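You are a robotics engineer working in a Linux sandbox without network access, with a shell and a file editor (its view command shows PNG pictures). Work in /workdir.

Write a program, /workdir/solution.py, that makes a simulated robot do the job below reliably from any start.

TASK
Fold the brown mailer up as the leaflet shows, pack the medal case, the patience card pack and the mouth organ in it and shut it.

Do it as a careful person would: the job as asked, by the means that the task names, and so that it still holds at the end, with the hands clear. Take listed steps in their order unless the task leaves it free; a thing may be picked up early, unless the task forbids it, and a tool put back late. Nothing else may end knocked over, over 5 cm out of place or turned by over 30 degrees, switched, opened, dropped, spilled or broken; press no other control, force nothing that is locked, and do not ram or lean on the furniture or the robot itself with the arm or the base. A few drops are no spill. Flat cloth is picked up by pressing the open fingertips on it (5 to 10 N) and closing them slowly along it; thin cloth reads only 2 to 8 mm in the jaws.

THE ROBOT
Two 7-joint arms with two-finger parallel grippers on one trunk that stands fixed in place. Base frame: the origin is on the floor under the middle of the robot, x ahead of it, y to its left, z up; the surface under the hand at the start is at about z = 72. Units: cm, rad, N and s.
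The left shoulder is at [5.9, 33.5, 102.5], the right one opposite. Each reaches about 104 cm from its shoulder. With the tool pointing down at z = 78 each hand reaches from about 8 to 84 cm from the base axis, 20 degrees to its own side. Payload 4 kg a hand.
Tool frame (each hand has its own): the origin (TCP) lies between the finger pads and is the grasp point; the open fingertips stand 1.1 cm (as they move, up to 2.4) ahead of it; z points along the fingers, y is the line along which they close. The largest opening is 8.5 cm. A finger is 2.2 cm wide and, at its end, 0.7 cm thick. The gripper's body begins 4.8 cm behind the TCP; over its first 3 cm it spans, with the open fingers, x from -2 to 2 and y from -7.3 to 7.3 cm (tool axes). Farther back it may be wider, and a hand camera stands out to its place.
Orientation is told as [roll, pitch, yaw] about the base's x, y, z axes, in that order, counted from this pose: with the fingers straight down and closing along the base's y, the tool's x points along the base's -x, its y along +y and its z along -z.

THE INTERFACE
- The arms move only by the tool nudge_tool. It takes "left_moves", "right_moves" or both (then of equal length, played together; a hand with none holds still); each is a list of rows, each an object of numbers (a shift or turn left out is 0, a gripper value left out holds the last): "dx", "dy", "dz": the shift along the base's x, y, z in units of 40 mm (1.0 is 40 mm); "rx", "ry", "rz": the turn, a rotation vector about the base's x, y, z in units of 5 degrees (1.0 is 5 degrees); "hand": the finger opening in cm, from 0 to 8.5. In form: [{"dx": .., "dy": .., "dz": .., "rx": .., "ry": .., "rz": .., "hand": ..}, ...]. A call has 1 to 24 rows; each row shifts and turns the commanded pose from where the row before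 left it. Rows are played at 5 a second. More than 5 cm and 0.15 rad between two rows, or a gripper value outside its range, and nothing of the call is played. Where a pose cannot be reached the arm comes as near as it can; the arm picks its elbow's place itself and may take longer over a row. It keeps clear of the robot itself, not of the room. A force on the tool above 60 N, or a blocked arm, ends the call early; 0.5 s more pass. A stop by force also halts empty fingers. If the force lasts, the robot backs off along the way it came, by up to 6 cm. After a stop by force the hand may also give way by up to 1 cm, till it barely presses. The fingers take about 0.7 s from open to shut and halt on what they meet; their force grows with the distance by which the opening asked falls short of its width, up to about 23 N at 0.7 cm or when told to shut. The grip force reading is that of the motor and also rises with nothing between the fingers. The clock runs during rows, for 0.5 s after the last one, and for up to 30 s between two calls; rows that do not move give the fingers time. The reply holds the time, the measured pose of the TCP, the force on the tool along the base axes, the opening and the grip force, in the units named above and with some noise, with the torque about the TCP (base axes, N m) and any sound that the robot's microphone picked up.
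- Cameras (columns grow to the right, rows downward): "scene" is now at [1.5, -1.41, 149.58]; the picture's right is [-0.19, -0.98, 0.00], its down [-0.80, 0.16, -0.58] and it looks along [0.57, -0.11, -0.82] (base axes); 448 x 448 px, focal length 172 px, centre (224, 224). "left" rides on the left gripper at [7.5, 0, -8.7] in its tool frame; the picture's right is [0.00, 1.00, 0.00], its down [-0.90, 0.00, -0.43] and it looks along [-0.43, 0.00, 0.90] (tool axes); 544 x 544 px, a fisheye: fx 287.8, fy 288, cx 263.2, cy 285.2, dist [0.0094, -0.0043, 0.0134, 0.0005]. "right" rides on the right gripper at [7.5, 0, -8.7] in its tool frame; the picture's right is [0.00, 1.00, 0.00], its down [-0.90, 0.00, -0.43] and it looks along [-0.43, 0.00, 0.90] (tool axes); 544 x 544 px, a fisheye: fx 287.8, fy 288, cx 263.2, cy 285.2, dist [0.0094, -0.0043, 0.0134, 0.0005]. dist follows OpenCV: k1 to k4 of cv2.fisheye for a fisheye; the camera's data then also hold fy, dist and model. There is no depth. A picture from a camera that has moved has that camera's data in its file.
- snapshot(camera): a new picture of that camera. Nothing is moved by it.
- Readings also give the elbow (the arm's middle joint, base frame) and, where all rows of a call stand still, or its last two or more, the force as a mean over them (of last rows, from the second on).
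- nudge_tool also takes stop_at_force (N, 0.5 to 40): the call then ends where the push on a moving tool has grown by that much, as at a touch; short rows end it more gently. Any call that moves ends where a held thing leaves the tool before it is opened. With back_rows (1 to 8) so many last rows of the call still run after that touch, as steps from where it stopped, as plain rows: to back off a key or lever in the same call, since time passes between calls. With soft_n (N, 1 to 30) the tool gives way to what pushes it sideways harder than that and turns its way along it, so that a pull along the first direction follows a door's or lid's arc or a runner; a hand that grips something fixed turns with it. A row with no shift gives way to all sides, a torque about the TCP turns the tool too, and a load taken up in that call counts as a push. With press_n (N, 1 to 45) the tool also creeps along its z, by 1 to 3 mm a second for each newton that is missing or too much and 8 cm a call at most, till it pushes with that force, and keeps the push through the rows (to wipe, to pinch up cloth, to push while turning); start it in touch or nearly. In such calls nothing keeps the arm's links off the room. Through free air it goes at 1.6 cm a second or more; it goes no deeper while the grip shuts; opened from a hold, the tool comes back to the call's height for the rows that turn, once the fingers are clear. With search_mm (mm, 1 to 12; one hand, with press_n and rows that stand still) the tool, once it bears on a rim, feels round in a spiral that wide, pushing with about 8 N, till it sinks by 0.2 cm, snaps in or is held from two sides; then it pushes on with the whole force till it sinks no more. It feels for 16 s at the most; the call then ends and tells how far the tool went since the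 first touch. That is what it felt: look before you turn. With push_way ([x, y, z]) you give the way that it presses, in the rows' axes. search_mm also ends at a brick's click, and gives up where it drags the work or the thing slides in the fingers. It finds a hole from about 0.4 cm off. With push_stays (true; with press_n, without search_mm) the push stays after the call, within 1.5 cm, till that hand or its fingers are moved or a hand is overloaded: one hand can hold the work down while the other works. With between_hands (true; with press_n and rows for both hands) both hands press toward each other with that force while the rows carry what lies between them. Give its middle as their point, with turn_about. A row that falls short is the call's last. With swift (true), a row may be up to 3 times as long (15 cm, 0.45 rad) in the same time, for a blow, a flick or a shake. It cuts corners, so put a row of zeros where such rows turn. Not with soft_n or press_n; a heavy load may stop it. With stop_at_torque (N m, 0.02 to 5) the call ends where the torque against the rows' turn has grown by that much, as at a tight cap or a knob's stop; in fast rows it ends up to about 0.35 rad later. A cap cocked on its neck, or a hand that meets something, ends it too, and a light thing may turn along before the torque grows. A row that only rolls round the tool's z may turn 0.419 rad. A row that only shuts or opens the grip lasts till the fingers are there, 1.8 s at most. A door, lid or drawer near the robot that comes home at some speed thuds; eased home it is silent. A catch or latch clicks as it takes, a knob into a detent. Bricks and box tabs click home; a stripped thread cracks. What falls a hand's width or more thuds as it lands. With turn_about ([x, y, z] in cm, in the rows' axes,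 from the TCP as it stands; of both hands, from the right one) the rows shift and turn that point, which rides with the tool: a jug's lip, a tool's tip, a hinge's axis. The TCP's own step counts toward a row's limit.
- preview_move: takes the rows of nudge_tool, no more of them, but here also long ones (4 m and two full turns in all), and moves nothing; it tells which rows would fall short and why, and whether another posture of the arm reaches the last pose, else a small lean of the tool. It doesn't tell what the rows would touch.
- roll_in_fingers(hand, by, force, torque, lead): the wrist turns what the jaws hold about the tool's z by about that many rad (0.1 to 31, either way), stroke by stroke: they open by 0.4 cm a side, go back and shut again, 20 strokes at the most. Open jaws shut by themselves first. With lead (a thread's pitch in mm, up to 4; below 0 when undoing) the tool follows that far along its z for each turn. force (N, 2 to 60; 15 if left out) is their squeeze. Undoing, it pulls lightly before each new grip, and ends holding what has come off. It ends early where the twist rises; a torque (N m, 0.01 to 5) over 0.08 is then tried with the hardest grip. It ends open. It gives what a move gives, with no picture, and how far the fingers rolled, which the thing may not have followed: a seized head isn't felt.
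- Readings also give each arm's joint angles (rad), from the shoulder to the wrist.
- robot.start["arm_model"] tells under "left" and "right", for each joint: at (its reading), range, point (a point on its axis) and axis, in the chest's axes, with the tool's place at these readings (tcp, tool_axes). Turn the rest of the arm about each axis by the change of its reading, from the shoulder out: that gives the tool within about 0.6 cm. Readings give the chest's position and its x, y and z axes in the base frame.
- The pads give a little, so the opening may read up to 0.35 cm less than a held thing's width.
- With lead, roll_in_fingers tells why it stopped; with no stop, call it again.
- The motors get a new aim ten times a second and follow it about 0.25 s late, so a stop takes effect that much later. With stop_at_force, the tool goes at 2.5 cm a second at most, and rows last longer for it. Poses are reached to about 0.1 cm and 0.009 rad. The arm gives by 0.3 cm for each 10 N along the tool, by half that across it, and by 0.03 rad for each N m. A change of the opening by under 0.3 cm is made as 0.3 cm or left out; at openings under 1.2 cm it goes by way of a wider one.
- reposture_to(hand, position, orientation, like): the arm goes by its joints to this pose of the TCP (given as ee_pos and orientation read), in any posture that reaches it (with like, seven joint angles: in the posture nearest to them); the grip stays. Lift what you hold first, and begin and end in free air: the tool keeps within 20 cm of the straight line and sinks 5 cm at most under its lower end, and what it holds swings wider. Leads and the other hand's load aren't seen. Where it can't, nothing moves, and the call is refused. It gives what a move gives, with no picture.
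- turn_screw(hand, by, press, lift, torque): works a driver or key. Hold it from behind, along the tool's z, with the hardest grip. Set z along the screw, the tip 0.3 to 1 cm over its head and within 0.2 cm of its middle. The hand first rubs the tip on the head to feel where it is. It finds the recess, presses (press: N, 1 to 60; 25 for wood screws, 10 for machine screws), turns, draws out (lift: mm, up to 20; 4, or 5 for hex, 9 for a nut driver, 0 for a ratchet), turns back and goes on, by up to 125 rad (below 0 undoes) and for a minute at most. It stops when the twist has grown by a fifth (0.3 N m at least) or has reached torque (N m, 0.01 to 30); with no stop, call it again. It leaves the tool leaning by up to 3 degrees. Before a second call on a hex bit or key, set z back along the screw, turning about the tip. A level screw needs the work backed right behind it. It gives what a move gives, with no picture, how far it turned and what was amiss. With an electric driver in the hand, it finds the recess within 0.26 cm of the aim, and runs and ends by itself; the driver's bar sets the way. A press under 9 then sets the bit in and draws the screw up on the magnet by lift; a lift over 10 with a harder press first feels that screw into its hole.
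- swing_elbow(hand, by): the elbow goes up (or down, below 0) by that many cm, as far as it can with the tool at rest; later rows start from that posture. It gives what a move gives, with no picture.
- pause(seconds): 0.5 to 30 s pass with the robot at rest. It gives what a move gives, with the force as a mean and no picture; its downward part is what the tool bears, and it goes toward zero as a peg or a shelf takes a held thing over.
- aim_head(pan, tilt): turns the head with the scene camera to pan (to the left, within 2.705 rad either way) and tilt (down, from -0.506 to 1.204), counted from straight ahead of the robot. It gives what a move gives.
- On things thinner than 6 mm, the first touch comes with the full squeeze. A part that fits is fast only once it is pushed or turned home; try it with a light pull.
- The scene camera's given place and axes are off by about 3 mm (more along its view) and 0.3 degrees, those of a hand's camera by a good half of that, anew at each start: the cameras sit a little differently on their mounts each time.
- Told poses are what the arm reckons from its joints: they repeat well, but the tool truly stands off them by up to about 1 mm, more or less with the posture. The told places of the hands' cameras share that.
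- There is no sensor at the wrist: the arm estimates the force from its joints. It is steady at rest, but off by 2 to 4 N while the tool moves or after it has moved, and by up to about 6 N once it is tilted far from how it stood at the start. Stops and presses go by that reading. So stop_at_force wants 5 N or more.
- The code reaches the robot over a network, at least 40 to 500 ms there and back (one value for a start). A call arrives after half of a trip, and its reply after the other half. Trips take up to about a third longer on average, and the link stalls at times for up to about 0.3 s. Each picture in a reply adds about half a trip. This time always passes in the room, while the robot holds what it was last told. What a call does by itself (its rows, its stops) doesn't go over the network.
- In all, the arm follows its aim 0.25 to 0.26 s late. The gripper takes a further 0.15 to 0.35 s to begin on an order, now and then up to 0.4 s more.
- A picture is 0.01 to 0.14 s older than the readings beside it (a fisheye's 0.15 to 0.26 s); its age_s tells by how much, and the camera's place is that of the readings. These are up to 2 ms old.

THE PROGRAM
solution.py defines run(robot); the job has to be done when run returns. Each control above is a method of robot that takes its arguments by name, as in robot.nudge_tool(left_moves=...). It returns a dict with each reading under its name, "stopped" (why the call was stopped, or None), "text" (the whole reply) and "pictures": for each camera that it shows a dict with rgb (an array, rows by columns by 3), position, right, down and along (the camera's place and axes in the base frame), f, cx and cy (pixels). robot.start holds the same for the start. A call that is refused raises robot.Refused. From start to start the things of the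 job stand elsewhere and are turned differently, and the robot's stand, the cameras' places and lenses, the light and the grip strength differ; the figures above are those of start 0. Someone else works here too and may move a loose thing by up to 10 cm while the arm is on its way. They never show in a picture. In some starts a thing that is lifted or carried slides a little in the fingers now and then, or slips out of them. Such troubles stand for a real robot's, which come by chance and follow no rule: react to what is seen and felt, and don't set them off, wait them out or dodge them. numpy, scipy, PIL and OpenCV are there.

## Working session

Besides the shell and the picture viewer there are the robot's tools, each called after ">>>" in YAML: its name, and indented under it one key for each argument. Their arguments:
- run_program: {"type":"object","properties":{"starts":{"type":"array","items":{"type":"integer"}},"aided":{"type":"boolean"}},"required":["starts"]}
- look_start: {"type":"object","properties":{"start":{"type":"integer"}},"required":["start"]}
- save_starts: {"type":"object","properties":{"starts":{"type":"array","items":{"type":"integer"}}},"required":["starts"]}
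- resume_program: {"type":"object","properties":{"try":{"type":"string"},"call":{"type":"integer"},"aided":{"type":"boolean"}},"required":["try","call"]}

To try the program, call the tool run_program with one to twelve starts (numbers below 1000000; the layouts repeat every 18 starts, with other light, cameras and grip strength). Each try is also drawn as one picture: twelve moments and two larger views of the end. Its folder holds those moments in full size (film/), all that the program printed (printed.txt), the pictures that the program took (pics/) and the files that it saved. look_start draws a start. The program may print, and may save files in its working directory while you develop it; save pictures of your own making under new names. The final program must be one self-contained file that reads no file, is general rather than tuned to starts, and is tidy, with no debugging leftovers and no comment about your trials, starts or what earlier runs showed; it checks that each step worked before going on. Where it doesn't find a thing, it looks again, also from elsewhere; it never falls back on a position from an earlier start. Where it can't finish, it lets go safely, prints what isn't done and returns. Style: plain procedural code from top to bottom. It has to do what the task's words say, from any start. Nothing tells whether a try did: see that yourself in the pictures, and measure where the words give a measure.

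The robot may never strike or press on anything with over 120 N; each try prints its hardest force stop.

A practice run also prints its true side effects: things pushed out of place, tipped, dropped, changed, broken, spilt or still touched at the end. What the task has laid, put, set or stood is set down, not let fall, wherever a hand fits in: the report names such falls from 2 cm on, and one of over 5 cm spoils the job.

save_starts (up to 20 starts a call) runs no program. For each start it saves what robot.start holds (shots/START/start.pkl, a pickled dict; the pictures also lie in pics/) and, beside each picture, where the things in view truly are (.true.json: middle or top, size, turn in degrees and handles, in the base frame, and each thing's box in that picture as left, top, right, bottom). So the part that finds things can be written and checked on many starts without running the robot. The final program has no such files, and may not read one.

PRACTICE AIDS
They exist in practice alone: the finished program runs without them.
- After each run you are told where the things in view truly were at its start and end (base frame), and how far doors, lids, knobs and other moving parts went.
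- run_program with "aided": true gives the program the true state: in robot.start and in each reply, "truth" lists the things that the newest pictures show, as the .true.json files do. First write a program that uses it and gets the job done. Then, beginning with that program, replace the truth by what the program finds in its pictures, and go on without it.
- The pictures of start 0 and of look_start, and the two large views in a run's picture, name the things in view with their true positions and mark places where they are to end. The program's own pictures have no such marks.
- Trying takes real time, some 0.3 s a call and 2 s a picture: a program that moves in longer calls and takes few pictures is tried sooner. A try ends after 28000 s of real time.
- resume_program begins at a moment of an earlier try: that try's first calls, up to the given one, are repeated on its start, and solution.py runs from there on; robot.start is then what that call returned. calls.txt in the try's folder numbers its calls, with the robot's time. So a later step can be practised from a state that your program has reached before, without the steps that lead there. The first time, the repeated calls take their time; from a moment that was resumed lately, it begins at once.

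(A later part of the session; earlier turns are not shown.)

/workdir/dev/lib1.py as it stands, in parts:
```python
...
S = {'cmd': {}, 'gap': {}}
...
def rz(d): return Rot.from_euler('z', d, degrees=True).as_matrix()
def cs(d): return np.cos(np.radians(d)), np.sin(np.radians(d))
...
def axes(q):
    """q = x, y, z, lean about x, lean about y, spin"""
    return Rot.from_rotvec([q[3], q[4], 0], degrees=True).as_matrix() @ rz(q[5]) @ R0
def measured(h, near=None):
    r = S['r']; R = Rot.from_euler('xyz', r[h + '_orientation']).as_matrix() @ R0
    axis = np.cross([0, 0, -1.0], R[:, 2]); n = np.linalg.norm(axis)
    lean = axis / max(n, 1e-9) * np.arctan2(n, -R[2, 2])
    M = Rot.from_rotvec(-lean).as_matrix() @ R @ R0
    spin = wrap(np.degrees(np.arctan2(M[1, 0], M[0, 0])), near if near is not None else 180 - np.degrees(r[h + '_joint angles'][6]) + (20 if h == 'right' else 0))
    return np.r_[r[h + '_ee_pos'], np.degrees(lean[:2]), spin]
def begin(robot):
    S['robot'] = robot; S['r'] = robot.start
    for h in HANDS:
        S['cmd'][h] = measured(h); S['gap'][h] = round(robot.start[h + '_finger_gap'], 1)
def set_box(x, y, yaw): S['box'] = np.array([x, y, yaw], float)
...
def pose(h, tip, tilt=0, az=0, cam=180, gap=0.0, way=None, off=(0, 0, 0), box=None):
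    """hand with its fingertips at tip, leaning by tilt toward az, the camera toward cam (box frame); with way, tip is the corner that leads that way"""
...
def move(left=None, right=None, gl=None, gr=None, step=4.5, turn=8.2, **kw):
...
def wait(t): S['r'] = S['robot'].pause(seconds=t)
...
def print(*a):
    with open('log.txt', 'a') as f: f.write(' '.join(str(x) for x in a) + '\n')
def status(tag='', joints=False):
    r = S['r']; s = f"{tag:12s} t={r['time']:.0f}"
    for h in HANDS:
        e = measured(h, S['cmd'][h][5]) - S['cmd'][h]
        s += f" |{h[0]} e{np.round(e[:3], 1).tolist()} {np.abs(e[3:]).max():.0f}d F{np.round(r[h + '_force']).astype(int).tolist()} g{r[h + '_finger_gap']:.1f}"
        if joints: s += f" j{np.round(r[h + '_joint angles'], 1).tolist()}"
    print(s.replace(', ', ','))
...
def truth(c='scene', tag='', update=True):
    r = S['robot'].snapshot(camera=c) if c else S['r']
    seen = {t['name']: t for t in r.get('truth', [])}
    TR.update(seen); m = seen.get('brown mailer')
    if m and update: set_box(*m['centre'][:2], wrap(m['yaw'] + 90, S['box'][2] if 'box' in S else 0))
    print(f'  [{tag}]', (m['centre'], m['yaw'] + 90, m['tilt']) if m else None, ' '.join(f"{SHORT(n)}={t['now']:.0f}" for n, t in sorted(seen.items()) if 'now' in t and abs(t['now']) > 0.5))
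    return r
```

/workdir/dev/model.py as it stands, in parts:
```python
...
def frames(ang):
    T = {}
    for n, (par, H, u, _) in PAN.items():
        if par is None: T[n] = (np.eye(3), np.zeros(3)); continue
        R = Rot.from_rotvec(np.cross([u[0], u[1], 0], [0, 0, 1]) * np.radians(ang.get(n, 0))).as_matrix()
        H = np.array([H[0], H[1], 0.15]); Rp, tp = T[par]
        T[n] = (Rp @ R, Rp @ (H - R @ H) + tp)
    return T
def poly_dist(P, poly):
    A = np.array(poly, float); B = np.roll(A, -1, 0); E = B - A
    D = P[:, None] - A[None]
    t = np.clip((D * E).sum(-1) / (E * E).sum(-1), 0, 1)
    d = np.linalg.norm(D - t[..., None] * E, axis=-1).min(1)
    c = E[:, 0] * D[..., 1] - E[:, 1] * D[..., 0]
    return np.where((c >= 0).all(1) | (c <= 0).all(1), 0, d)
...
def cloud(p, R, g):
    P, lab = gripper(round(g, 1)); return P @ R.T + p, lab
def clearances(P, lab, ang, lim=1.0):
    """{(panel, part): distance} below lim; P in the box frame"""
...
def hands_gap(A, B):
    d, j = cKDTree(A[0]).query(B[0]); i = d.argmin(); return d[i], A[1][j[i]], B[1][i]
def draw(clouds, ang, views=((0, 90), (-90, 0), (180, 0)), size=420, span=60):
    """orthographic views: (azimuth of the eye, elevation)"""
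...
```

```bash
cd /workdir; cat > dev/steps1.py <<'E'
X, Y, Z = np.eye(3)
DOWN = -Z
REST = 82.0
def mark(*a): pass
def swing(u, n, angle):
    """direction of a panel folded by angle, and the way in which it is pushed"""
    c, s = cs(angle)
    return u * c + n * s, n * c - u * s
def push(h, hinge, u, n, r, angle, edge=None, **hand):
    d, m = swing(u, n, angle)
    q = pose(h, hinge + r * d - 0.15 * m, way=m, **hand)
    ahead = rz(S['box'][2]).T @ axes(q)[:, 2]
    if edge and ahead @ m < 0: q = pose(h, hinge + edge * d - 0.15 * m + (edge - r) * ahead, way=m, **hand)
    return q
def back_off(q, by):
    return np.r_[q[:3] - by * axes(q)[:, 2], q[3:]]
def raised(q, by): return q + np.array([0, 0, by, 0, 0, 0])
GRIP = 6.0
def holder(z, box=None, x=1.5): return pose('left', [x, 0, z], gap=GRIP, box=box)
def slide(x, y, yaw, hx=1.5, z=-0.5):
    a, b = S['box'].copy(), np.array([x, y, yaw])
    n = int(abs(b[2] - a[2]) / 24) + 1
    move(left=[holder(z, a + (b - a) * i / n, hx) for i in range(1, n + 1)], step=3.0)
    set_box(*b)
def front_wall():
    hand = dict(tilt=50, az=180, cam=0)
    at = lambda a: push('right', np.array([-5.9, 6.5, 0.15]), -X, Z, 5.8, a, 7.3, **hand)
    start = back_off(at(-10), 4)
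    move(left=[holder(-1.2)], right=[raised(start, 12)], gr=0); move(right=[start]); mark('front')
    move(right=[at(a) for a in range(-10, 141, 10)]); status('front 140', True); truth(tag='front 140', update=False); wait(4)
    move(right=[at(a) for a in (125, 110, 95, 80, 70)] + [back_off(at(70), 8)]); mark(None)
def back_wall():
    hand = dict(tilt=50, az=0, cam=180)
    at = lambda a: push('left', np.array([5.9, 5.0, 0.15]), X, Z, 23.3, a, 25.3, **hand)
    hold = lambda z: pose('right', [-1, 16.6, z], 35, 90, 270, GRIP, way=DOWN)
    start = back_off(at(-4), 4.5)
    move(left=[holder(14)], right=[hold(12)], gr=GRIP)
    move(left=[raised(start, 12), start], right=[hold(2), hold(-0.9)], gl=0); status('held', True); mark('back')
    move(left=[at(a) for a in np.linspace(-4, 141, 21)]); status('back 140', True); truth(tag='back 140', update=False); wait(4)
    move(left=[at(a) for a in np.linspace(141, 70, 8)[1:]] + [back_off(at(70), 5)]); mark(None)
    move(right=[hold(6)])
E
cat > dev/dry.py <<'E'
import sys; sys.path.insert(0, '/workdir/dev')
import numpy as np, pickle, builtins, model, cv2
from scipy.spatial.transform import Rotation as Rot
R0 = np.diag([-1.0, 1.0, -1.0])
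def subtree(n): return [n] + [k for c, v in model.PAN.items() if v[0] == n for k in subtree(c)]
class Fake:
    """kinematic stand-in: integrates rows, reports clearances, reach and time"""
    def __init__(s, G, start=13, lim=0.6):
        s.G = G; s.start = pickle.load(open(f'/workdir/shots/{start}/start.pkl', 'rb')); s.t = 0; s.lim = lim
        s.p = {h: np.array(s.start[h + '_ee_pos']) for h in ('left', 'right')}; s.R = {h: R0.copy() for h in s.p}; s.g = {h: 8.5 for h in s.p}
        s.ang = {}; s.rest = {}; s.active = None; s.n = 0; s.pics = []; s.on = True; s.check = True
    def mark(s, name=None, **ang):
        if s.active: s.ang[s.active] = s.rest.get(s.active, 0)
        s.active = name; s.ang.update(ang); s.rest.update(ang)
    def reply(s):
        r = dict(s.start); r['time'] = s.t
        for h in s.p: r[h + '_ee_pos'] = list(s.p[h]); r[h + '_orientation'] = list(Rot.from_matrix(s.R[h] @ R0).as_euler('xyz')); r[h + '_finger_gap'] = s.g[h]
        r['text'] = 'time:'; return r
    def snapshot(s, camera): s.t += 0.2; return {}
    def pause(s, seconds): s.t += seconds + 0.2; s.pics.append(model.draw(s.clouds(), s.ang)); return s.reply()
    def clouds(s):
        x, y, yaw = s.G['S']['box']; B = Rot.from_euler('z', yaw, degrees=True).as_matrix()
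        return [model.cloud(B.T @ (s.p[h] - [x, y, 72]), B.T @ s.R[h], s.g[h]) for h in s.p]
    def nudge_tool(s, left_moves=None, right_moves=None, **kw):
        mv = {h: m for h, m in (('left', left_moves), ('right', right_moves)) if m}; n = len(next(iter(mv.values()))); s.n += 1
        worst = {}; reach = {h: [] for h in mv}; lead = set()
        def note(k, d, i):
            if d < worst.get(k, (9,))[0]: worst[k] = (round(float(d), 2), i)
        for i in range(n):
            for h, m in mv.items():
                w = m[i]; d = np.array([w['dx'], w['dy'], w['dz']]) * 4; v = np.radians([w['rx'], w['ry'], w['rz']]) * 5
                assert np.linalg.norm(d) <= 5 and np.linalg.norm(v) <= 0.15, (d, v)
                s.p[h] = s.p[h] + d; s.R[h] = Rot.from_rotvec(v).as_matrix() @ s.R[h]
                if 'hand' in w: s.g[h] += np.clip(w['hand'] - s.g[h], -2.4, 2.4) if i < n - 1 else w['hand'] - s.g[h]
                reach[h].append(np.linalg.norm(s.p[h] - 30.95 * s.R[h][:, 2] - [5.9, 33.5 if h == 'left' else -33.5, 102.5]))
            if not s.check: continue
            C = s.clouds(); skip = []
            if s.active:
                par, H, u, _ = model.PAN[s.active]; Rp, tp = model.frames(s.ang)[par]; best = s.rest.get(s.active, 0); u = np.array(u, float)
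                for (P, lab), h in zip(C, s.p):
                    if h not in mv: continue
                    Q = (P - tp) @ Rp - [H[0], H[1], .15]; a = Q[:, :2] @ u; r = np.hypot(a, Q[:, 2]); th = np.degrees(np.arctan2(Q[:, 2], a) + np.arcsin(np.minimum(.15 / r, 1)))
                    flat = Q[:, :2] - np.outer(a - r, u) + H
                    ins = np.any([model.poly_dist(flat, model.PAN[k][3]) == 0 for k in subtree(s.active)], 0) & (th < 175)
                    if ins.any() and th[ins].max() > best: best = th[ins].max(); lead.add(lab[ins][th[ins].argmax()])
                s.ang[s.active] = best; s.rest[s.active] = max(s.rest.get(s.active, 0), 0.66 * (min(best, 140) - 15)); skip = subtree(s.active); note('angle', -best, i)
            for (P, lab), h in zip(C, s.p):
                for (pn, part), d in model.clearances(P, lab, s.ang, s.lim).items():
                    if part in ('pad', 'finger') and (pn in skip and h in mv or s.ang.get(pn, 0) == 0 and pn in ('base', 'outerL', 'outerR')): continue
                    note(f'{h[0]}:{pn}/{part}', d, i)
                x, y, yaw = s.G['S']['box']; W = P @ Rot.from_euler('z', yaw, degrees=True).as_matrix().T + [x, y, 0]
                m = (W[:, 0] > 39) & (W[:, 2] < 0.8) & ~np.isin(lab, ('pad', 'finger')) | (W[:, 0] > 38.5) & (W[:, 0] < 41) & (W[:, 2] < 0.3)
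                if m.any(): note(f'{h[0]}:table/{lab[m][W[m, 2].argmin()]}', W[m, 2].min(), i)
            if np.linalg.norm(s.p['left'] - s.p['right']) < 45:
                d, a, b = model.hands_gap(*C)
                if d < 2.0: note(f'hands {a}/{b}', d, i)
        s.t += n * 0.2 + 0.75
        if s.on: builtins.print(f'{s.n:3d} t={s.t:.0f} n={n}', ' '.join(f'{h[0]}:{min(v):.0f}-{max(v):.0f}' + ('!' if max(v) > 71 or min(v) < 27 else '') for h, v in reach.items()), ' '.join(f'{k}={v[0]}@{v[1]}' for k, v in worst.items()), ','.join(lead))
        return s.reply()
def load(*files):
    G = {}; exec(''.join(open('/workdir/' + f).read() for f in files), G)
    F = Fake(G); G['mark'] = F.mark
    G['print'] = lambda *a: None; G['truth'] = lambda *a, **k: None
    G['begin'](F); return G, F
E
cat > /tmp/t1.py <<'E'
import sys; sys.path.insert(0,'/workdir/dev')
from dry import *
G,F=load('dev/lib1.py','dev/steps1.py')
exec('''
set_box(49,27,55)
move(left=[holder(10),holder(-0.5)],gl=GRIP)
front_wall()
slide(57.5,27,135)
back_wall()
''',G)
cv2.imwrite('/workdir/pics/dry.png',np.vstack(F.pics))
E
time python3 /tmp/t1.py
```

```text
  1 t=3 n=10 l:44-54  
  2 t=8 n=24 l:44-44 r:35-57  
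  3 t=10 n=6 l:44-44 r:34-35  
  4 t=12 n=3 r:34-35  
  5 t=16 n=16 r:38-48 angle=-140.0@15 hands vision/cam=0.75@12 hands cam/elbow=0.11@14 l:front/elbow=0.34@15 l:front/pivot=0.5@15 l:front/knuckle=-0.0@15 pad,finger
  6 t=22 n=7 r:34-46 angle=-125.0@0 hands cam/elbow=0.27@0 hands vision/cam=0.75@1 pad
  7 t=25 n=12 l:45-51 l:back/pad=-0.0@11 l:back/finger=-0.0@11 
  8 t=27 n=4 l:51-53 r:37-46  
  9 t=30 n=11 l:30-47 r:45-46 r:topL/pad=-0.0@10 r:topL/finger=-0.0@10 r:innerL/pad=0.31@10 r:innerL/finger=0.3@10 
 10 t=35 n=22 l:29-40 angle=-141.0@21 r:topL/pad=-0.0@21 r:topL/finger=-0.0@21 r:innerL/pad=0.31@0 r:innerL/finger=0.3@0 r:wingL/cam=-0.0@18 pad,finger
 11 t=41 n=9 l:29-38 angle=-130.89@0 r:topL/pad=-0.0@8 r:topL/finger=-0.0@8 r:innerL/pad=0.31@0 r:innerL/finger=0.3@0 r:wingL/cam=-0.0@2 pad
 12 t=43 n=2 r:45-45  
real	0m6.705s
user	0m6.383s
sys	0m0.312s
```

```bash
cd /workdir; python3 - <<'E'
s=open('dev/steps1.py').read()
s=s.replace("def holder(z, box=None, x=1.5): return pose('left', [x, 0, z], gap=GRIP, box=box)","def holder(z, box=None, x=2.1, cam=0): return pose('left', [x, 0, z], cam=cam, gap=GRIP, box=box)")
s=s.replace("def slide(x, y, yaw, hx=1.5, z=-0.5):","def slide(x, y, yaw, hx=2.1, cam=0, z=-0.5):").replace("i / n, hx)","i / n, hx, cam)")
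s=s.replace("[-1, 16.6, z], 35, 90, 270","[-1, 16.4, z], 48, 90, 270")
open('dev/steps1.py','w').write(s)
E
python3 /tmp/t1.py
cat dev/lib1.py dev/steps1.py > solution.py; cat >> solution.py <<'E'
def run(robot):
    begin(robot); truth(None); status('start', True)
    move(left=[holder(8)], right=[np.array([38, -5, 92, 0, 0, 180.0])], gl=GRIP); status('above', True); truth()
    move(left=[holder(1.5), holder(-0.5)], step=2); status('press')
    slide(52, 32, S['box'][2]); slide(50, 32, 55); slide(49, 27, 55); status('slid', True); truth()
    front_wall(); status('front', True); truth()
    slide(57.5, 27, 135); status('slid', True); truth()
    back_wall(); status('back', True); truth()
E
```

```text
  1 t=6 n=24 l:47-55  
  2 t=8 n=8 l:45-47  
  3 t=13 n=24 l:45-45 r:35-57  
  4 t=15 n=6 l:45-45 r:34-35  
  5 t=17 n=3 r:34-35  
  6 t=21 n=16 r:38-48 angle=-140.0@15 l:front/knuckle=0.35@15 hands elbow/pad=0.87@15 finger,pad
  7 t=27 n=7 r:34-46 angle=-125.0@0 pad
  8 t=30 n=12 l:45-50 l:back/finger=-0.0@11 l:back/pad=-0.0@11 
  9 t=32 n=4 l:51-53 r:36-40  
 10 t=37 n=24 l:30-51 r:40-40  
 11 t=38 n=2 l:33-34 r:40-40 r:topL/finger=-0.0@1 r:topL/pad=-0.0@1 r:innerL/finger=0.13@1 r:innerL/pad=0.11@1 
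 12 t=44 n=22 l:29-40 angle=-141.0@21 r:topL/finger=-0.0@21 r:topL/pad=-0.0@21 r:innerL/finger=0.13@0 r:innerL/pad=0.11@21 finger,pad
 13 t=50 n=9 l:29-38 angle=-130.89@0 r:topL/finger=-0.0@8 r:topL/pad=-0.0@8 r:innerL/finger=0.13@0 r:innerL/pad=0.11@8 pad
 14 t=52 n=2 r:40-40  
```

>>> run_program:
  starts: [13,10,16]
  aided: true

```text
start 13: the program crashed; ended at 3 s after 1 calls; force stops 0; side effects: none; picture: runs/020_start13/film.png
truly, at the start (base frame, cm): brown mailer middle [62.0, 27.9, 72.1], turned -90.0 degrees; medal case middle [68.6, -22.4, 74.0], turned -147.0 degrees; brown mailer inside top [62.4, 27.9, 72.3], turned -90.0 degrees; patience card pack middle [63.1, -14.3, 74.0], turned -161.0 degrees; mouth organ middle [59.0, -5.7, 74.1], turned -145.0 degrees; yellow job board middle [63.6, -14.0, 72.6], turned -151.0 degrees; brown mailer front wall middle [52.5, 27.9, 72.1], turned to 0.0 degrees (shut 90.0, open 0.0); brown mailer right front ear middle [52.6, 15.8, 72.1], turned to -0.0 degrees (shut 90.0, open 0.0); brown mailer right outer wall middle [62.0, 14.4, 72.1], turned to -0.0 degrees (shut 90.0, open 0.0); brown mailer right wall top middle [62.0, 10.4, 72.1], turned to 0.0 degrees (shut 90.0, open 0.0); brown mailer left front ear middle [52.7, 40.0, 72.1], turned to -0.0 degrees (shut 90.0, open 0.0); brown mailer right inner wall middle [62.0, 6.5, 72.1], turned to 0.0 degrees (shut 90.0, open 0.0); brown mailer back wall middle [71.6, 27.9, 72.1], turned to -0.0 degrees (shut 90.0, open 0.0); brown mailer left outer wall middle [62.1, 41.4, 72.1], turned to -0.0 degrees (shut 90.0, open 0.0); brown mailer right back ear middle [71.4, 15.7, 72.1], turned to 0.0 degrees (shut 90.0, open 0.0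); brown mailer left wall top middle [62.1, 45.4, 72.1], turned to 0.0 degrees (shut 90.0, open 0.0)
truly, at the end (base frame, cm): brown mailer middle [62.0, 27.9, 72.1], turned -90.0 degrees; medal case middle [68.6, -22.4, 74.0], turned -147.0 degrees; brown mailer inside top [62.4, 27.9, 72.3], turned -90.0 degrees; patience card pack middle [63.1, -14.3, 74.0], turned -161.0 degrees; mouth organ middle [59.0, -5.7, 74.1], turned -145.0 degrees; brown mailer front wall middle [52.5, 27.9, 72.1], turned to 0.0 degrees (shut 90.0, open 0.0); brown mailer right front ear middle [52.6, 15.8, 72.1], turned to -0.0 degrees (shut 90.0, open 0.0); brown mailer right outer wall middle [62.0, 14.4, 72.1], turned to -0.0 degrees (shut 90.0, open 0.0); brown mailer back wall middle [71.6, 27.9, 72.1], turned to -0.0 degrees (shut 90.0, open 0.0); brown mailer left front ear middle [52.7, 40.0, 72.1], turned to -0.0 degrees (shut 90.0, open 0.0); brown mailer right wall top middle [62.0, 10.4, 72.1], turned to 0.0 degrees (shut 90.0, open 0.0); brown mailer left outer wall middle [62.1, 41.4, 72.1], turned to -0.0 degrees (shut 90.0, open 0.0); brown mailer right back ear middle [71.4, 15.7, 72.1], turned to 0.0 degrees (shut 90.0, open 0.0); brown mailer right inner wall middle [62.0, 6.5, 72.1], turned to 0.0 degrees (shut 90.0, open 0.0); brown mailer left back ear middle [71.5, 40.0, 72.1], turned to 0.0 degrees (shut 90.0, open 0.0); brown mailer left wall top middle [62.1, 45.4, 72.1], turned to 0.0 degrees (shut 90.0, open 0.0)
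truly, parts that move: brown mailer front wall turns from 90 (shut) to 0 (open) degrees: 0 at the start, 0 to 0 on the way, 0 at the end; brown mailer right front ear turns from 90 (shut) to 0 (open) degrees: -0 at the start, -0 to -0 on the way, -0 at the end; brown mailer right outer wall turns from 90 (shut) to 0 (open) degrees: -0 at the start, -0 to -0 on the way, -0 at the end; brown mailer right wall top turns from 90 (shut) to 0 (open) degrees: 0 at the start, 0 to 0 on the way, 0 at the end; brown mailer left front ear turns from 90 (shut) to 0 (open) degrees: -0 at the start, -0 to -0 on the way, -0 at the end; brown mailer right inner wall turns from 90 (shut) to 0 (open) degrees: 0 at the start, 0 to 0 on the way, 0 at the end; brown mailer back wall turns from 90 (shut) to 0 (open) degrees: -0 at the start, -0 to -0 on the way, -0 at the end; brown mailer left outer wall turns from 90 (shut) to 0 (open) degrees: -0 at the start, -0 to -0 on the way, -0 at the end
Traceback (most recent call last):
  File "solution.py", line 138, in run
    move(left=[holder(8)], right=[np.array([38, -5, 92, 0, 0, 180.0])], gl=GRIP); status('above', True); truth()
    ~~~~^^^^^^^^^^^^^^^^^^^^^^^^^^^^^^^^^^^^^^^^^^^^^^^^^^^^^^^^^^^^^^^^^^^^^^^^
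  File "solution.py", line 67, in move
    if 'out of reach' in r['text']: print(r['text']); raise RuntimeError('out of reach')
                                                      ^^^^^^^^^^^^^^^^^^^^^^^^^^^^^^^^^^
RuntimeError: out of reach

start 10: the program crashed; ended at 3 s after 1 calls; force stops 0; side effects: none; picture: runs/020_start10/film.png
truly, at the start (base frame, cm): brown mailer middle [57.8, 9.6, 72.1], turned -71.0 degrees; medal case middle [61.2, -31.9, 74.0], turned 115.0 degrees; brown mailer inside top [58.2, 9.7, 72.3], turned -71.0 degrees; patience card pack middle [70.0, -27.6, 74.0], turned 101.0 degrees; mouth organ middle [79.1, -24.7, 74.1], turned 117.0 degrees; brown mailer left outer wall middle [53.5, 22.3, 72.1], turned to -0.0 degrees (shut 90.0, open 0.0); yellow job board middle [70.2, -28.1, 72.6], turned 111.0 degrees; brown mailer left front ear middle [45.0, 18.0, 72.1], turned to -0.0 degrees (shut 90.0, open 0.0); brown mailer front wall middle [48.8, 6.5, 72.1], turned to 0.0 degrees (shut 90.0, open 0.0); brown mailer left wall top middle [52.2, 26.1, 72.1], turned to 0.0 degrees (shut 90.0, open 0.0); brown mailer left back ear middle [62.8, 24.1, 72.1], turned to 0.0 degrees (shut 90.0, open 0.0); brown mailer back wall middle [66.9, 12.6, 72.1], turned to -0.0 degrees (shut 90.0, open 0.0); brown mailer left inner wall middle [50.9, 29.8, 72.1], turned to 0.0 degrees (shut 90.0, open 0.0); brown mailer right front ear middle [52.9, -5.0, 72.1], turned to -0.0 degrees (shut 90.0, open 0.0); brown mailer right outer wall middle [62.2, -3.2, 72.1], turned to -0.0 degrees (shut 90.0, open 0.0); brown mailer right inner wall middle [64.8, -10.7, 72.1], turned to 0.0 degrees (shut 90.0, open 0.0)
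truly, at the end (base frame, cm): brown mailer middle [57.8, 9.6, 72.1], turned -71.0 degrees; medal case middle [61.2, -31.9, 74.0], turned 115.0 degrees; brown mailer inside top [58.2, 9.7, 72.3], turned -71.0 degrees; patience card pack middle [70.0, -27.6, 74.0], turned 101.0 degrees; mouth organ middle [79.1, -24.7, 74.1], turned 117.0 degrees; brown mailer left outer wall middle [53.5, 22.3, 72.1], turned to -0.0 degrees (shut 90.0, open 0.0); brown mailer front wall middle [48.8, 6.5, 72.1], turned to 0.0 degrees (shut 90.0, open 0.0); brown mailer left front ear middle [45.0, 18.0, 72.1], turned to -0.0 degrees (shut 90.0, open 0.0); brown mailer back wall middle [66.9, 12.6, 72.1], turned to -0.0 degrees (shut 90.0, open 0.0); brown mailer left wall top middle [52.2, 26.1, 72.1], turned to 0.0 degrees (shut 90.0, open 0.0); brown mailer left back ear middle [62.8, 24.1, 72.1], turned to 0.0 degrees (shut 90.0, open 0.0); brown mailer left inner wall middle [50.9, 29.8, 72.1], turned to 0.0 degrees (shut 90.0, open 0.0); brown mailer right outer wall middle [62.2, -3.2, 72.1], turned to -0.0 degrees (shut 90.0, open 0.0); brown mailer right front ear middle [52.9, -5.0, 72.1], turned to -0.0 degrees (shut 90.0, open 0.0); brown mailer right back ear middle [70.7, 1.1, 72.1], turned to 0.0 degrees (shut 90.0, open 0.0); brown mailer lid middle [75.8, 15.7, 72.1], turned to -0.0 degrees (shut 90.0, open 0.0)
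truly, parts that move: brown mailer left outer wall turns from 90 (shut) to 0 (open) degrees: -0 at the start, -0 to -0 on the way, -0 at the end; brown mailer left front ear turns from 90 (shut) to 0 (open) degrees: -0 at the start, -0 to -0 on the way, -0 at the end; brown mailer front wall turns from 90 (shut) to 0 (open) degrees: 0 at the start, 0 to 0 on the way, 0 at the end; brown mailer left wall top turns from 90 (shut) to 0 (open) degrees: 0 at the start, 0 to 0 on the way, 0 at the end; brown mailer left back ear turns from 90 (shut) to 0 (open) degrees: 0 at the start, 0 to 0 on the way, 0 at the end; brown mailer back wall turns from 90 (shut) to 0 (open) degrees: -0 at the start, -0 to -0 on the way, -0 at the end; brown mailer left inner wall turns from 90 (shut) to 0 (open) degrees: 0 at the start, 0 to 0 on the way, 0 at the end; brown mailer right front ear turns from 90 (shut) to 0 (open) degrees: -0 at the start, -0 to -0 on the way, -0 at the end
Traceback (most recent call last):
  File "solution.py", line 138, in run
    move(left=[holder(8)], right=[np.array([38, -5, 92, 0, 0, 180.0])], gl=GRIP); status('above', True); truth()
    ~~~~^^^^^^^^^^^^^^^^^^^^^^^^^^^^^^^^^^^^^^^^^^^^^^^^^^^^^^^^^^^^^^^^^^^^^^^^
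  File "solution.py", line 67, in move
    if 'out of reach' in r['text']: print(r['text']); raise RuntimeError('out of reach')
                                                      ^^^^^^^^^^^^^^^^^^^^^^^^^^^^^^^^^^
RuntimeError: out of reach

start 16: the program crashed; ended at 4 s after 1 calls; force stops 0; side effects: none; picture: runs/020_start16/film.png
truly, at the start (base frame, cm): brown mailer middle [62.6, 30.6, 72.1], turned -43.0 degrees; medal case middle [74.5, -9.0, 74.0], turned -104.0 degrees; brown mailer inside top [62.8, 30.9, 72.3], turned -43.0 degrees; patience card pack middle [64.9, -6.8, 74.0], turned -118.0 degrees; mouth organ middle [56.0, -3.3, 74.1], turned -102.0 degrees; yellow job board middle [65.1, -6.3, 72.6], turned -108.0 degrees; brown mailer left front ear middle [47.3, 32.1, 72.1], turned to -0.0 degrees (shut 90.0, open 0.0); brown mailer front wall middle [56.0, 23.7, 72.1], turned to 0.0 degrees (shut 90.0, open 0.0); brown mailer left outer wall middle [52.8, 39.9, 72.1], turned to -0.0 degrees (shut 90.0, open 0.0); brown mailer left wall top middle [49.9, 42.6, 72.1], turned to 0.0 degrees (shut 90.0, open 0.0); brown mailer left inner wall middle [47.0, 45.3, 72.1], turned to 0.0 degrees (shut 90.0, open 0.0); brown mailer right front ear middle [64.9, 15.4, 72.1], turned to -0.0 degrees (shut 90.0, open 0.0); brown mailer left back ear middle [60.2, 45.8, 72.1], turned to 0.0 degrees (shut 90.0, open 0.0); brown mailer back wall middle [69.1, 37.5, 72.1], turned to -0.0 degrees (shut 90.0, open 0.0); brown mailer right outer wall middle [72.4, 21.3, 72.1], turned to -0.0 degrees (shut 90.0, open 0.0); brown mailer right wall top middle [75.3, 18.5, 72.1], turned to 0.0 degrees (shut 90.0, open 0.0)
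truly, at the end (base frame, cm): brown mailer middle [62.6, 30.6, 72.1], turned -43.0 degrees; medal case middle [74.5, -9.0, 74.0], turned -104.0 degrees; brown mailer inside top [62.8, 30.9, 72.3], turned -43.0 degrees; patience card pack middle [64.9, -6.8, 74.0], turned -118.0 degrees; mouth organ middle [56.0, -3.3, 74.1], turned -102.0 degrees; brown mailer front wall middle [56.0, 23.7, 72.1], turned to 0.0 degrees (shut 90.0, open 0.0); brown mailer left front ear middle [47.3, 32.1, 72.1], turned to -0.0 degrees (shut 90.0, open 0.0); brown mailer left outer wall middle [52.8, 39.9, 72.1], turned to -0.0 degrees (shut 90.0, open 0.0); brown mailer left wall top middle [49.9, 42.6, 72.1], turned to 0.0 degrees (shut 90.0, open 0.0); brown mailer back wall middle [69.1, 37.5, 72.1], turned to -0.0 degrees (shut 90.0, open 0.0); brown mailer left back ear middle [60.2, 45.8, 72.1], turned to 0.0 degrees (shut 90.0, open 0.0); brown mailer right front ear middle [64.9, 15.4, 72.1], turned to -0.0 degrees (shut 90.0, open 0.0); brown mailer left inner wall middle [47.0, 45.3, 72.1], turned to 0.0 degrees (shut 90.0, open 0.0); brown mailer right outer wall middle [72.4, 21.3, 72.1], turned to -0.0 degrees (shut 90.0, open 0.0); brown mailer right back ear middle [77.9, 29.1, 72.1], turned to 0.0 degrees (shut 90.0, open 0.0); yellow job board middle [65.1, -6.3, 72.6], turned -108.0 degrees
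truly, parts that move: brown mailer left front ear turns from 90 (shut) to 0 (open) degrees: -0 at the start, -0 to -0 on the way, -0 at the end; brown mailer front wall turns from 90 (shut) to 0 (open) degrees: 0 at the start, 0 to 0 on the way, 0 at the end; brown mailer left outer wall turns from 90 (shut) to 0 (open) degrees: -0 at the start, -0 to -0 on the way, -0 at the end; brown mailer left wall top turns from 90 (shut) to 0 (open) degrees: 0 at the start, 0 to 0 on the way, 0 at the end; brown mailer left inner wall turns from 90 (shut) to 0 (open) degrees: 0 at the start, 0 to 0 on the way, 0 at the end; brown mailer right front ear turns from 90 (shut) to 0 (open) degrees: -0 at the start, -0 to -0 on the way, -0 at the end; brown mailer left back ear turns from 90 (shut) to 0 (open) degrees: 0 at the start, 0 to 0 on the way, 0 at the end; brown mailer back wall turns from 90 (shut) to 0 (open) degrees: -0 at the start, -0 to -0 on the way, -0 at the end
Traceback (most recent call last):
  File "solution.py", line 138, in run
    move(left=[holder(8)], right=[np.array([38, -5, 92, 0, 0, 180.0])], gl=GRIP); status('above', True); truth()
    ~~~~^^^^^^^^^^^^^^^^^^^^^^^^^^^^^^^^^^^^^^^^^^^^^^^^^^^^^^^^^^^^^^^^^^^^^^^^
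  File "solution.py", line 67, in move
    if 'out of reach' in r['text']: print(r['text']); raise RuntimeError('out of reach')
                                                      ^^^^^^^^^^^^^^^^^^^^^^^^^^^^^^^^^^
RuntimeError: out of reach
```

```bash
cd /workdir; for d in $(ls -d runs/*|tail -3); do echo $d; cat $d/log.txt | cut -c1-260; done
```

```text
runs/020_start10
  [] ([57.8, 9.6, 72.1], 19.0, 0) 
start        t=0 |l e[0.0,0.0,0.0] 0d F[0,0,0] g8.5 j[-0.0,0.6,-0.7,1.3,0.4,1.4,2.5] |r e[0.0,0.0,0.0] 0d F[0,0,0] g8.5 j[0.7,0.7,1.3,1.6,-0.7,1.4,-2.4]
NOTE ['right hand out of reach, approached as far as the arm can: row 8 (row 8: joint 6, 7 at its end (1 is at the shoulder); short by 0.4 cm and 0.035 rad)']
time: 2.6
left_ee_pos: [54.66, 13.44, 96.22]
left_orientation: [0.003, 0.003, 1.11]
left_force: [-1.0, -0.4, -2.9]
left_ft_torque: [-0.13, -0.07, 0.04]
left_finger_gap: 6.05
left_finger_force: 0.2
left_joint angles: [0.136, 0.621, -0.431, 1.325, 0.257, 1.255, 1.456]
left_elbow: [30.11, 30.28, 136.9]
right_ee_pos: [47.17, -26.47, 95.41]
right_orientation: [0.003, -0.003, -0.97]
right_force: [-0.4, -2.2, -0.1]
right_ft_torque: [0.36, 0.03, 0.18]
right_finger_gap: 8.52
right_finger_force: 0.0
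right_joint angles: [0.894, 1.321, 2.14, 1.773, -1.173, 2.047, -3.061]
right_elbow: [32.81, -2.09, 112.41]
right hand out of reach, approached as far as the arm can: row 8 (row 8: joint 6, 7 at its end (1 is at the shoulder); short by 0.4 cm and 0.035 rad)
left joints allow a turn about the tool's z of: [2.094, -5.411]
right joints allow a turn about the tool's z of: [0.0, -6.283]
chest position: [-0.01, -0.01, 102.5]
chest axes: [[1.0, 0.0, 0.0], [0.0, 1.0, 0.0], [0.0, 0.0, 1.0]]
head pan, tilt: [-0.045, 0.883]
runs/020_start13
  [] ([62.0, 27.9, 72.1], 0.0, 0) 
start        t=0 |l e[0.0,0.0,0.0] 0d F[0,0,0] g8.5 j[-0.1,0.4,-0.5,1.5,0.2,1.3,2.7] |r e[0.0,0.0,0.0] 0d F[0,0,0] g8.5 j[-0.1,0.5,-0.7,1.3,0.3,1.4,2.5]
NOTE ['right hand out of reach, approached as far as the arm can: row 12 (row 12: joint 6, 7 at its end (1 is at the shoulder); short by 0.8 cm and 0.14 rad)']
time: 3.1
left_ee_pos: [57.46, 25.37, 91.76]
left_orientation: [0.004, 0.002, 1.711]
left_force: [0.8, -2.2, 3.2]
left_ft_torque: [0.31, 0.13, -0.07]
left_finger_gap: 6.04
left_finger_force: 0.0
left_joint angles: [0.108, 0.611, -0.059, 1.431, 0.035, 1.103, 1.258]
left_elbow: [30.01, 30.9, 136.9]
right_ee_pos: [44.76, -10.71, 97.2]
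right_orientation: [-0.002, -0.004, 1.544]
right_force: [-1.5, 0.5, -3.2]
right_ft_torque: [0.0, -0.3, 0.07]
right_finger_gap: 8.51
right_finger_force: 0.0
right_joint angles: [-0.094, 1.33, -2.073, 1.588, 1.292, 2.049, 3.063]
right_elbow: [46.4, -38.29, 113.09]
right hand out of reach, approached as far as the arm can: row 12 (row 12: joint 6, 7 at its end (1 is at the shoulder); short by 0.8 cm and 0.14 rad)
left joints allow a turn about the tool's z of: [2.443, -5.061]
right joints allow a turn about the tool's z of: [6.283, 0.0]
chest position: [-0.01, -0.01, 102.5]
chest axes: [[1.0, 0.0, 0.0], [0.0, 1.0, 0.0], [0.0, 0.0, 1.0]]
head pan, tilt: [0.101, 0.929]
runs/020_start16
  [] ([62.6, 30.6, 72.1], 47.0, 0) 
start        t=0 |l e[0.0,0.0,0.0] 0d F[0,0,0] g8.5 j[-0.6,0.5,-1.2,1.6,0.5,1.4,2.5] |r e[0.0,0.0,0.0] 0d F[0,0,0] g8.5 j[0.2,0.7,-0.6,1.3,0.4,1.3,2.4]
NOTE ['right hand out of reach, approached as far as the arm can: row 15 (row 15: joint 6, 7 at its end (1 is at the shoulder); short by 0.4 cm and 0.105 rad)']
time: 3.8
left_ee_pos: [56.0, 30.07, 91.28]
left_orientation: [0.001, -0.004, 2.126]
left_force: [1.5, -0.5, -0.6]
left_ft_torque: [0.0, 0.07, 0.19]
left_finger_gap: 6.04
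left_finger_force: 0.0
left_joint angles: [-0.239, 0.632, -0.492, 1.501, 0.321, 1.093, 0.695]
left_elbow: [29.71, 39.41, 136.59]
right_ee_pos: [45.53, -7.09, 94.47]
right_orientation: [-0.004, -0.005, 1.552]
right_force: [1.5, 1.1, -1.6]
right_ft_torque: [-0.39, 0.33, -0.07]
right_finger_gap: 8.52
right_finger_force: 0.0
right_joint angles: [-0.005, 1.398, -2.059, 1.553, 1.391, 2.049, 3.06]
right_elbow: [47.3, -34.7, 110.19]
right hand out of reach, approached as far as the arm can: row 15 (row 15: joint 6, 7 at its end (1 is at the shoulder); short by 0.4 cm and 0.105 rad)
left joints allow a turn about the tool's z of: [2.967, -4.887]
right joints allow a turn about the tool's z of: [6.283, 0.0]
chest position: [0.02, -0.0, 102.48]
chest axes: [[1.0, 0.0001, -0.0001], [-0.0001, 1.0, 0.0], [0.0001, 0.0, 1.0]]
head pan, tilt: [0.112, 0.96]
```

```bash
cd /workdir; python3 - <<'E'
s=open('dev/lib1.py').read()
s=s.replace("180 - np.degrees(r[h + '_joint angles'][6]) + (20 if h == 'right' else 0))","180 + np.degrees(r[h + '_joint angles'][6]) * (1 if h == 'right' else -1))")
s=s.replace("if 'out of reach' in r['text']: print(r['text']); raise","if 'out of reach' in r['text']: status('short', True); raise")
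s+='''
def run(robot):
    import traceback
    begin(robot)
    try: main(robot)
    except Exception: print(traceback.format_exc()[-500:])
'''
open('dev/lib1.py','w').write(s)
E
cat > mk <<'E'
#!/bin/bash
# usage: ./mk <<EOF (body of main)
cd /workdir; cat dev/lib1.py dev/steps1.py > solution.py; echo "def main(robot):" >> solution.py; sed 's/^/    /' >> solution.py; python3 -m py_compile solution.py; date
E
chmod +x mk; cat > lg <<'E'
#!/bin/bash
cd /workdir; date; for d in $(ls -d runs/*|tail -${1:-1}); do echo $d $(tail -1 $d/calls.txt); cat $d/log.txt | cut -c1-250; done
E
./mk <<'E'
truth(None); status('start', True)
move(left=[holder(8)], right=[np.array([40, -10, 92, 0, 0, 200.0])], gl=GRIP); status('above', True); truth()
move(left=[holder(1.5), holder(-0.5)], step=2); status('press')
slide(52, 32, S['box'][2]); slide(50, 32, 55); slide(49, 27, 55); status('slid', True); truth()
front_wall(); status('front', True); truth()
slide(57.5, 27, 135); status('slid', True); truth()
back_wall(); status('back', True); truth()
E
```

```text
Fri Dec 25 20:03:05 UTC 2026
```

>>> run_program:
  starts: [13]
  aided: true

```text
start 13: the program ran to its end; ended at 19 s after 9 calls; force stops 0; side effects: post box is still touched; picture: runs/021_start13/film.png
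truly, at the start (base frame, cm): brown mailer middle [62.0, 27.9, 72.1], turned -90.0 degrees; medal case middle [68.6, -22.4, 74.0], turned -147.0 degrees; brown mailer inside top [62.4, 27.9, 72.3], turned -90.0 degrees; patience card pack middle [63.1, -14.3, 74.0], turned -161.0 degrees; mouth organ middle [59.0, -5.7, 74.1], turned -145.0 degrees; yellow job board middle [63.6, -14.0, 72.6], turned -151.0 degrees; brown mailer front wall middle [52.5, 27.9, 72.1], turned to 0.0 degrees (shut 90.0, open 0.0); brown mailer right front ear middle [52.6, 15.8, 72.1], turned to -0.0 degrees (shut 90.0, open 0.0); brown mailer right outer wall middle [62.0, 14.4, 72.1], turned to -0.0 degrees (shut 90.0, open 0.0); brown mailer right wall top middle [62.0, 10.4, 72.1], turned to 0.0 degrees (shut 90.0, open 0.0); brown mailer left front ear middle [52.7, 40.0, 72.1], turned to -0.0 degrees (shut 90.0, open 0.0); brown mailer right inner wall middle [62.0, 6.5, 72.1], turned to 0.0 degrees (shut 90.0, open 0.0); brown mailer back wall middle [71.6, 27.9, 72.1], turned to -0.0 degrees (shut 90.0, open 0.0); brown mailer left outer wall middle [62.1, 41.4, 72.1], turned to -0.0 degrees (shut 90.0, open 0.0); brown mailer right back ear middle [71.4, 15.7, 72.1], turned to 0.0 degrees (shut 90.0, open 0.0); brown mailer left wall top middle [62.1, 45.4, 72.1], turned to 0.0 degrees (shut 90.0, open 0.0)
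truly, at the end (base frame, cm): brown mailer middle [57.3, 26.4, 72.1], turned -97.0 degrees; medal case middle [68.6, -22.4, 74.0], turned -147.0 degrees; brown mailer inside top [57.7, 26.3, 72.3], turned -97.0 degrees; patience card pack middle [63.1, -14.3, 74.0], turned -161.0 degrees; mouth organ middle [59.0, -5.7, 74.1], turned -145.0 degrees; brown mailer front wall middle [47.9, 27.4, 72.2], turned to 0.3 degrees (shut 90.0, open 0.0); brown mailer back wall middle [66.8, 25.3, 72.2], turned to 0.0 degrees (shut 90.0, open 0.0); brown mailer left outer wall middle [58.9, 39.8, 72.2], turned to 0.0 degrees (shut 90.0, open 0.0); brown mailer right outer wall middle [55.8, 12.9, 72.1], turned to 0.0 degrees (shut 90.0, open 0.0); brown mailer left front ear middle [49.4, 39.5, 72.2], turned to 0.4 degrees (shut 90.0, open 0.0); brown mailer left back ear middle [68.1, 37.3, 72.2], turned to 0.2 degrees (shut 90.0, open 0.0); brown mailer right front ear middle [46.6, 15.4, 72.2], turned to 0.6 degrees (shut 90.0, open 0.0); brown mailer right back ear middle [65.3, 13.2, 72.2], turned to 0.0 degrees (shut 90.0, open 0.0); brown mailer left wall top middle [59.3, 43.7, 72.2], turned to 0.0 degrees (shut 90.0, open 0.0); brown mailer right wall top middle [55.3, 9.0, 72.2], turned to 0.1 degrees (shut 90.0, open 0.0); brown mailer lid middle [76.2, 24.2, 72.2], turned to -0.0 degrees (shut 90.0, open 0.0)
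truly, parts that move: brown mailer front wall turns from 90 (shut) to 0 (open) degrees: 0 at the start, 0 to 0.3 on the way, 0.3 at the end; brown mailer right front ear turns from 90 (shut) to 0 (open) degrees: -0 at the start, -0 to 0.6 on the way, 0.6 at the end; brown mailer right outer wall turns from 90 (shut) to 0 (open) degrees: -0 at the start, -0 to 0.1 on the way, 0 at the end; brown mailer right wall top turns from 90 (shut) to 0 (open) degrees: 0 at the start, -0.1 to 0.1 on the way, 0.1 at the end; brown mailer left front ear turns from 90 (shut) to 0 (open) degrees: -0 at the start, -0 to 0.4 on the way, 0.4 at the end; brown mailer right inner wall turns from 90 (shut) to 0 (open) degrees: 0 at the start, 0 to 0 on the way, 0 at the end; brown mailer back wall turns from 90 (shut) to 0 (open) degrees: -0 at the start, -0 to -0 on the way, 0 at the end; brown mailer left outer wall turns from 90 (shut) to 0 (open) degrees: -0 at the start, -0 to 0.1 on the way, 0 at the end
```

```bash
cd /workdir; ./lg
```

```text
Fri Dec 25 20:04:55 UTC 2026
runs/021_start13 9 18.6 s nudge_tool
  [] ([62.0, 27.9, 72.1], 0.0, 0) 
start        t=0 |l e[0.0,0.0,0.0] 0d F[0,0,0] g8.5 j[-0.1,0.4,-0.5,1.5,0.2,1.3,2.7] |r e[0.0,0.0,0.0] 0d F[0,0,0] g8.5 j[-0.1,0.5,-0.7,1.3,0.3,1.4,2.5]
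above        t=5 |l e[-0.1,0.1,-0.0] 0d F[-1,-2,2] g6.0 j[0.2,0.9,0.3,1.3,-0.3,1.0,0.1] |r e[-0.0,0.1,0.0] 0d F[-1,0,-4] g8.5 j[0.5,0.4,-0.1,1.8,0.0,0.9,-0.3]
  [] ([62.0, 27.9, 72.1], 0.0, 0) 
press        t=8 |l e[0.1,0.2,0.8] 0d F[-4,0,16] g5.5 |r e[-0.1,0.0,0.0] 0d F[-1,0,-4] g8.5
STOPPED stopped in row 4 (left hand): the held thing left the tool; the commanded pose is now the 
slid         t=14 |l e[0.2,0.3,0.5] 0d F[0,3,15] g6.4 j[0.4,0.8,0.5,1.9,-0.6,0.6,-0.5] |r e[-0.0,0.0,0.0] 0d F[-2,-1,-5] g8.5 j[0.5,0.4,-0.1,1.8,0.0,0.9,-0.3]
  [] ([54.7, 26.8, 72.1], 1.0, 0) RFE=1
NOTE ['right hand out of reach, approached as far as the arm can: row 10 (row 10: the arm would meet the other arm; short by 4.4 cm and 0.087 rad)']
short        t=19 |l e[-0.1,-0.0,0.2] 0d F[-2,0,8] g6.7 j[-0.1,0.9,-0.3,1.6,0.4,0.7,-0.5] |r e[0.2,-4.2,0.8] 5d F[1,1,-4] g0.0 j[1.6,1.0,0.4,1.1,0.5,0.9,-1.7]
ont', True); truth()
    ~~~~~~~~~~^^
  File "solution.py", line 129, in front_wall
    move(left=[holder(-1.2)], right=[raised(start, 12)], gr=0); move(right=[start]); mark('front')
    ~~~~^^^^^^^^^^^^^^^^^^^^^^^^^^^^^^^^^^^^^^^^^^^^^^^^^^^^^^
  File "solution.py", line 67, in move
    if 'out of reach' in r['text']: status('short', True); raise RuntimeError('out of reach')
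                                                           ^^^^^^^^^^^^^^^^^^^^^^^^^^^^^^^^^^
RuntimeError: out of reach
```

```bash
cd /workdir; cat runs/021_start13/calls.txt; ./mk <<'E'
S['gap'] = {'left': 6.0, 'right': 8.5}
truth(None)
def trial(tag, d, over, tilt=0, az=0, gap=6.0, step=1.0, cam=0):
    b = S['box'].copy(); d = np.array(d, float)
    at = lambda z, box: pose('left', [0, 0, z], tilt, az, cam, gap, way=DOWN if tilt else None, box=box)
    move(left=[at(1.0, b), at(0.3 - over, b)], gl=gap); f0 = np.array(S['r']['left_force'])
    move(left=[at(0.3 - over, b + d)], step=step, turn=4 * step); status(tag); truth(tag='moved')
    print('      wanted', d, 'got', np.round(S['box'] - b, 1), 'F0', f0)
    move(left=[at(1.0, b + d)])
trial('open x', [-4, 0, 0], 0.4)
trial('open y', [0, 4, 0], 0.4)
trial('open rot', [0, 0, 20], 0.4)
trial('closed x', [4, 0, 0], 0.5, gap=0)
trial('tilt trail', [-4, 0, 0], 0.5, tilt=25, az=180)
trial('tilt rot', [0, 0, 20], 0.5, tilt=25, az=180)
trial('heavy rot', [0, 0, -20], 1.5, gap=8.5)
E
```

```text
1 5.0 s nudge_tool
2 5.1 s snapshot
3 7.5 s nudge_tool
4 9.2 s nudge_tool
5 10.0 s nudge_tool
6 12.5 s nudge_tool
7 13.7 s nudge_tool
8 13.8 s snapshot
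9 18.6 s nudge_tool
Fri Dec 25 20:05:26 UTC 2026
```

>>> resume_program:
  try: "021_start13"
  call: 2
  aided: true

```text
start 13: the program ran to its end; ended at 36 s after 30 calls; force stops 0; side effects: none; picture: runs/022_start13/film.png
truly, at the start (base frame, cm): brown mailer middle [62.0, 27.9, 72.1], turned -90.0 degrees; medal case middle [68.6, -22.4, 74.0], turned -147.0 degrees; brown mailer inside top [62.4, 27.9, 72.3], turned -90.0 degrees; patience card pack middle [63.1, -14.3, 74.0], turned -161.0 degrees; mouth organ middle [59.0, -5.7, 74.1], turned -145.0 degrees; yellow job board middle [63.6, -14.0, 72.6], turned -151.0 degrees; brown mailer front wall middle [52.5, 27.9, 72.1], turned to 0.0 degrees (shut 90.0, open 0.0); brown mailer right front ear middle [52.6, 15.8, 72.1], turned to -0.0 degrees (shut 90.0, open 0.0); brown mailer right outer wall middle [62.0, 14.4, 72.1], turned to -0.0 degrees (shut 90.0, open 0.0); brown mailer right wall top middle [62.0, 10.4, 72.1], turned to 0.0 degrees (shut 90.0, open 0.0); brown mailer left front ear middle [52.7, 40.0, 72.1], turned to -0.0 degrees (shut 90.0, open 0.0); brown mailer right inner wall middle [62.0, 6.5, 72.1], turned to 0.0 degrees (shut 90.0, open 0.0); brown mailer back wall middle [71.6, 27.9, 72.1], turned to -0.0 degrees (shut 90.0, open 0.0); brown mailer left outer wall middle [62.1, 41.4, 72.1], turned to -0.0 degrees (shut 90.0, open 0.0); brown mailer right back ear middle [71.4, 15.7, 72.1], turned to 0.0 degrees (shut 90.0, open 0.0); brown mailer left wall top middle [62.1, 45.4, 72.1], turned to 0.0 degrees (shut 90.0, open 0.0)
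truly, at the end (base frame, cm): brown mailer middle [59.3, 29.7, 72.2], turned -88.0 degrees; medal case middle [68.6, -22.4, 74.0], turned -147.0 degrees; brown mailer inside top [59.7, 29.7, 72.3], turned -88.0 degrees; patience card pack middle [63.1, -14.3, 74.0], turned -161.0 degrees; mouth organ middle [59.0, -5.7, 74.1], turned -145.0 degrees; brown mailer back wall middle [68.9, 30.0, 72.2], turned to -0.0 degrees (shut 90.0, open 0.0); brown mailer front wall middle [49.8, 29.3, 72.2], turned to 0.1 degrees (shut 90.0, open 0.0); brown mailer right outer wall middle [59.8, 16.2, 72.2], turned to 0.0 degrees (shut 90.0, open 0.0); brown mailer left outer wall middle [58.8, 43.2, 72.2], turned to 0.1 degrees (shut 90.0, open 0.0); brown mailer right back ear middle [69.2, 17.9, 72.2], turned to 0.0 degrees (shut 90.0, open 0.0); brown mailer left back ear middle [68.3, 42.2, 72.2], turned to 0.0 degrees (shut 90.0, open 0.0); brown mailer right front ear middle [50.4, 17.2, 72.2], turned to 0.0 degrees (shut 90.0, open 0.0); brown mailer left front ear middle [49.5, 41.5, 72.2], turned to 0.1 degrees (shut 90.0, open 0.0); brown mailer right wall top middle [60.0, 12.2, 72.2], turned to 0.2 degrees (shut 90.0, open 0.0); brown mailer left wall top middle [58.7, 47.2, 72.2], turned to -0.0 degrees (shut 90.0, open 0.0); brown mailer lid middle [78.3, 30.4, 72.2], turned to -0.0 degrees (shut 90.0, open 0.0)
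truly, parts that move: brown mailer front wall turns from 90 (shut) to 0 (open) degrees: 0 at the start, 0 to 0.1 on the way, 0.1 at the end; brown mailer right front ear turns from 90 (shut) to 0 (open) degrees: -0 at the start, -0 to -0 on the way, 0 at the end; brown mailer right outer wall turns from 90 (shut) to 0 (open) degrees: -0 at the start, -0 to 0.2 on the way, 0 at the end; brown mailer right wall top turns from 90 (shut) to 0 (open) degrees: 0 at the start, 0 to 0.2 on the way, 0.2 at the end; brown mailer left front ear turns from 90 (shut) to 0 (open) degrees: -0 at the start, -0 to 0.1 on the way, 0.1 at the end; brown mailer right inner wall turns from 90 (shut) to 0 (open) degrees: 0 at the start, 0 to 0 on the way, 0 at the end; brown mailer back wall turns from 90 (shut) to 0 (open) degrees: -0 at the start, -0 to -0 on the way, -0 at the end; brown mailer left outer wall turns from 90 (shut) to 0 (open) degrees: -0 at the start, -0 to 0.1 on the way, 0.1 at the end
```

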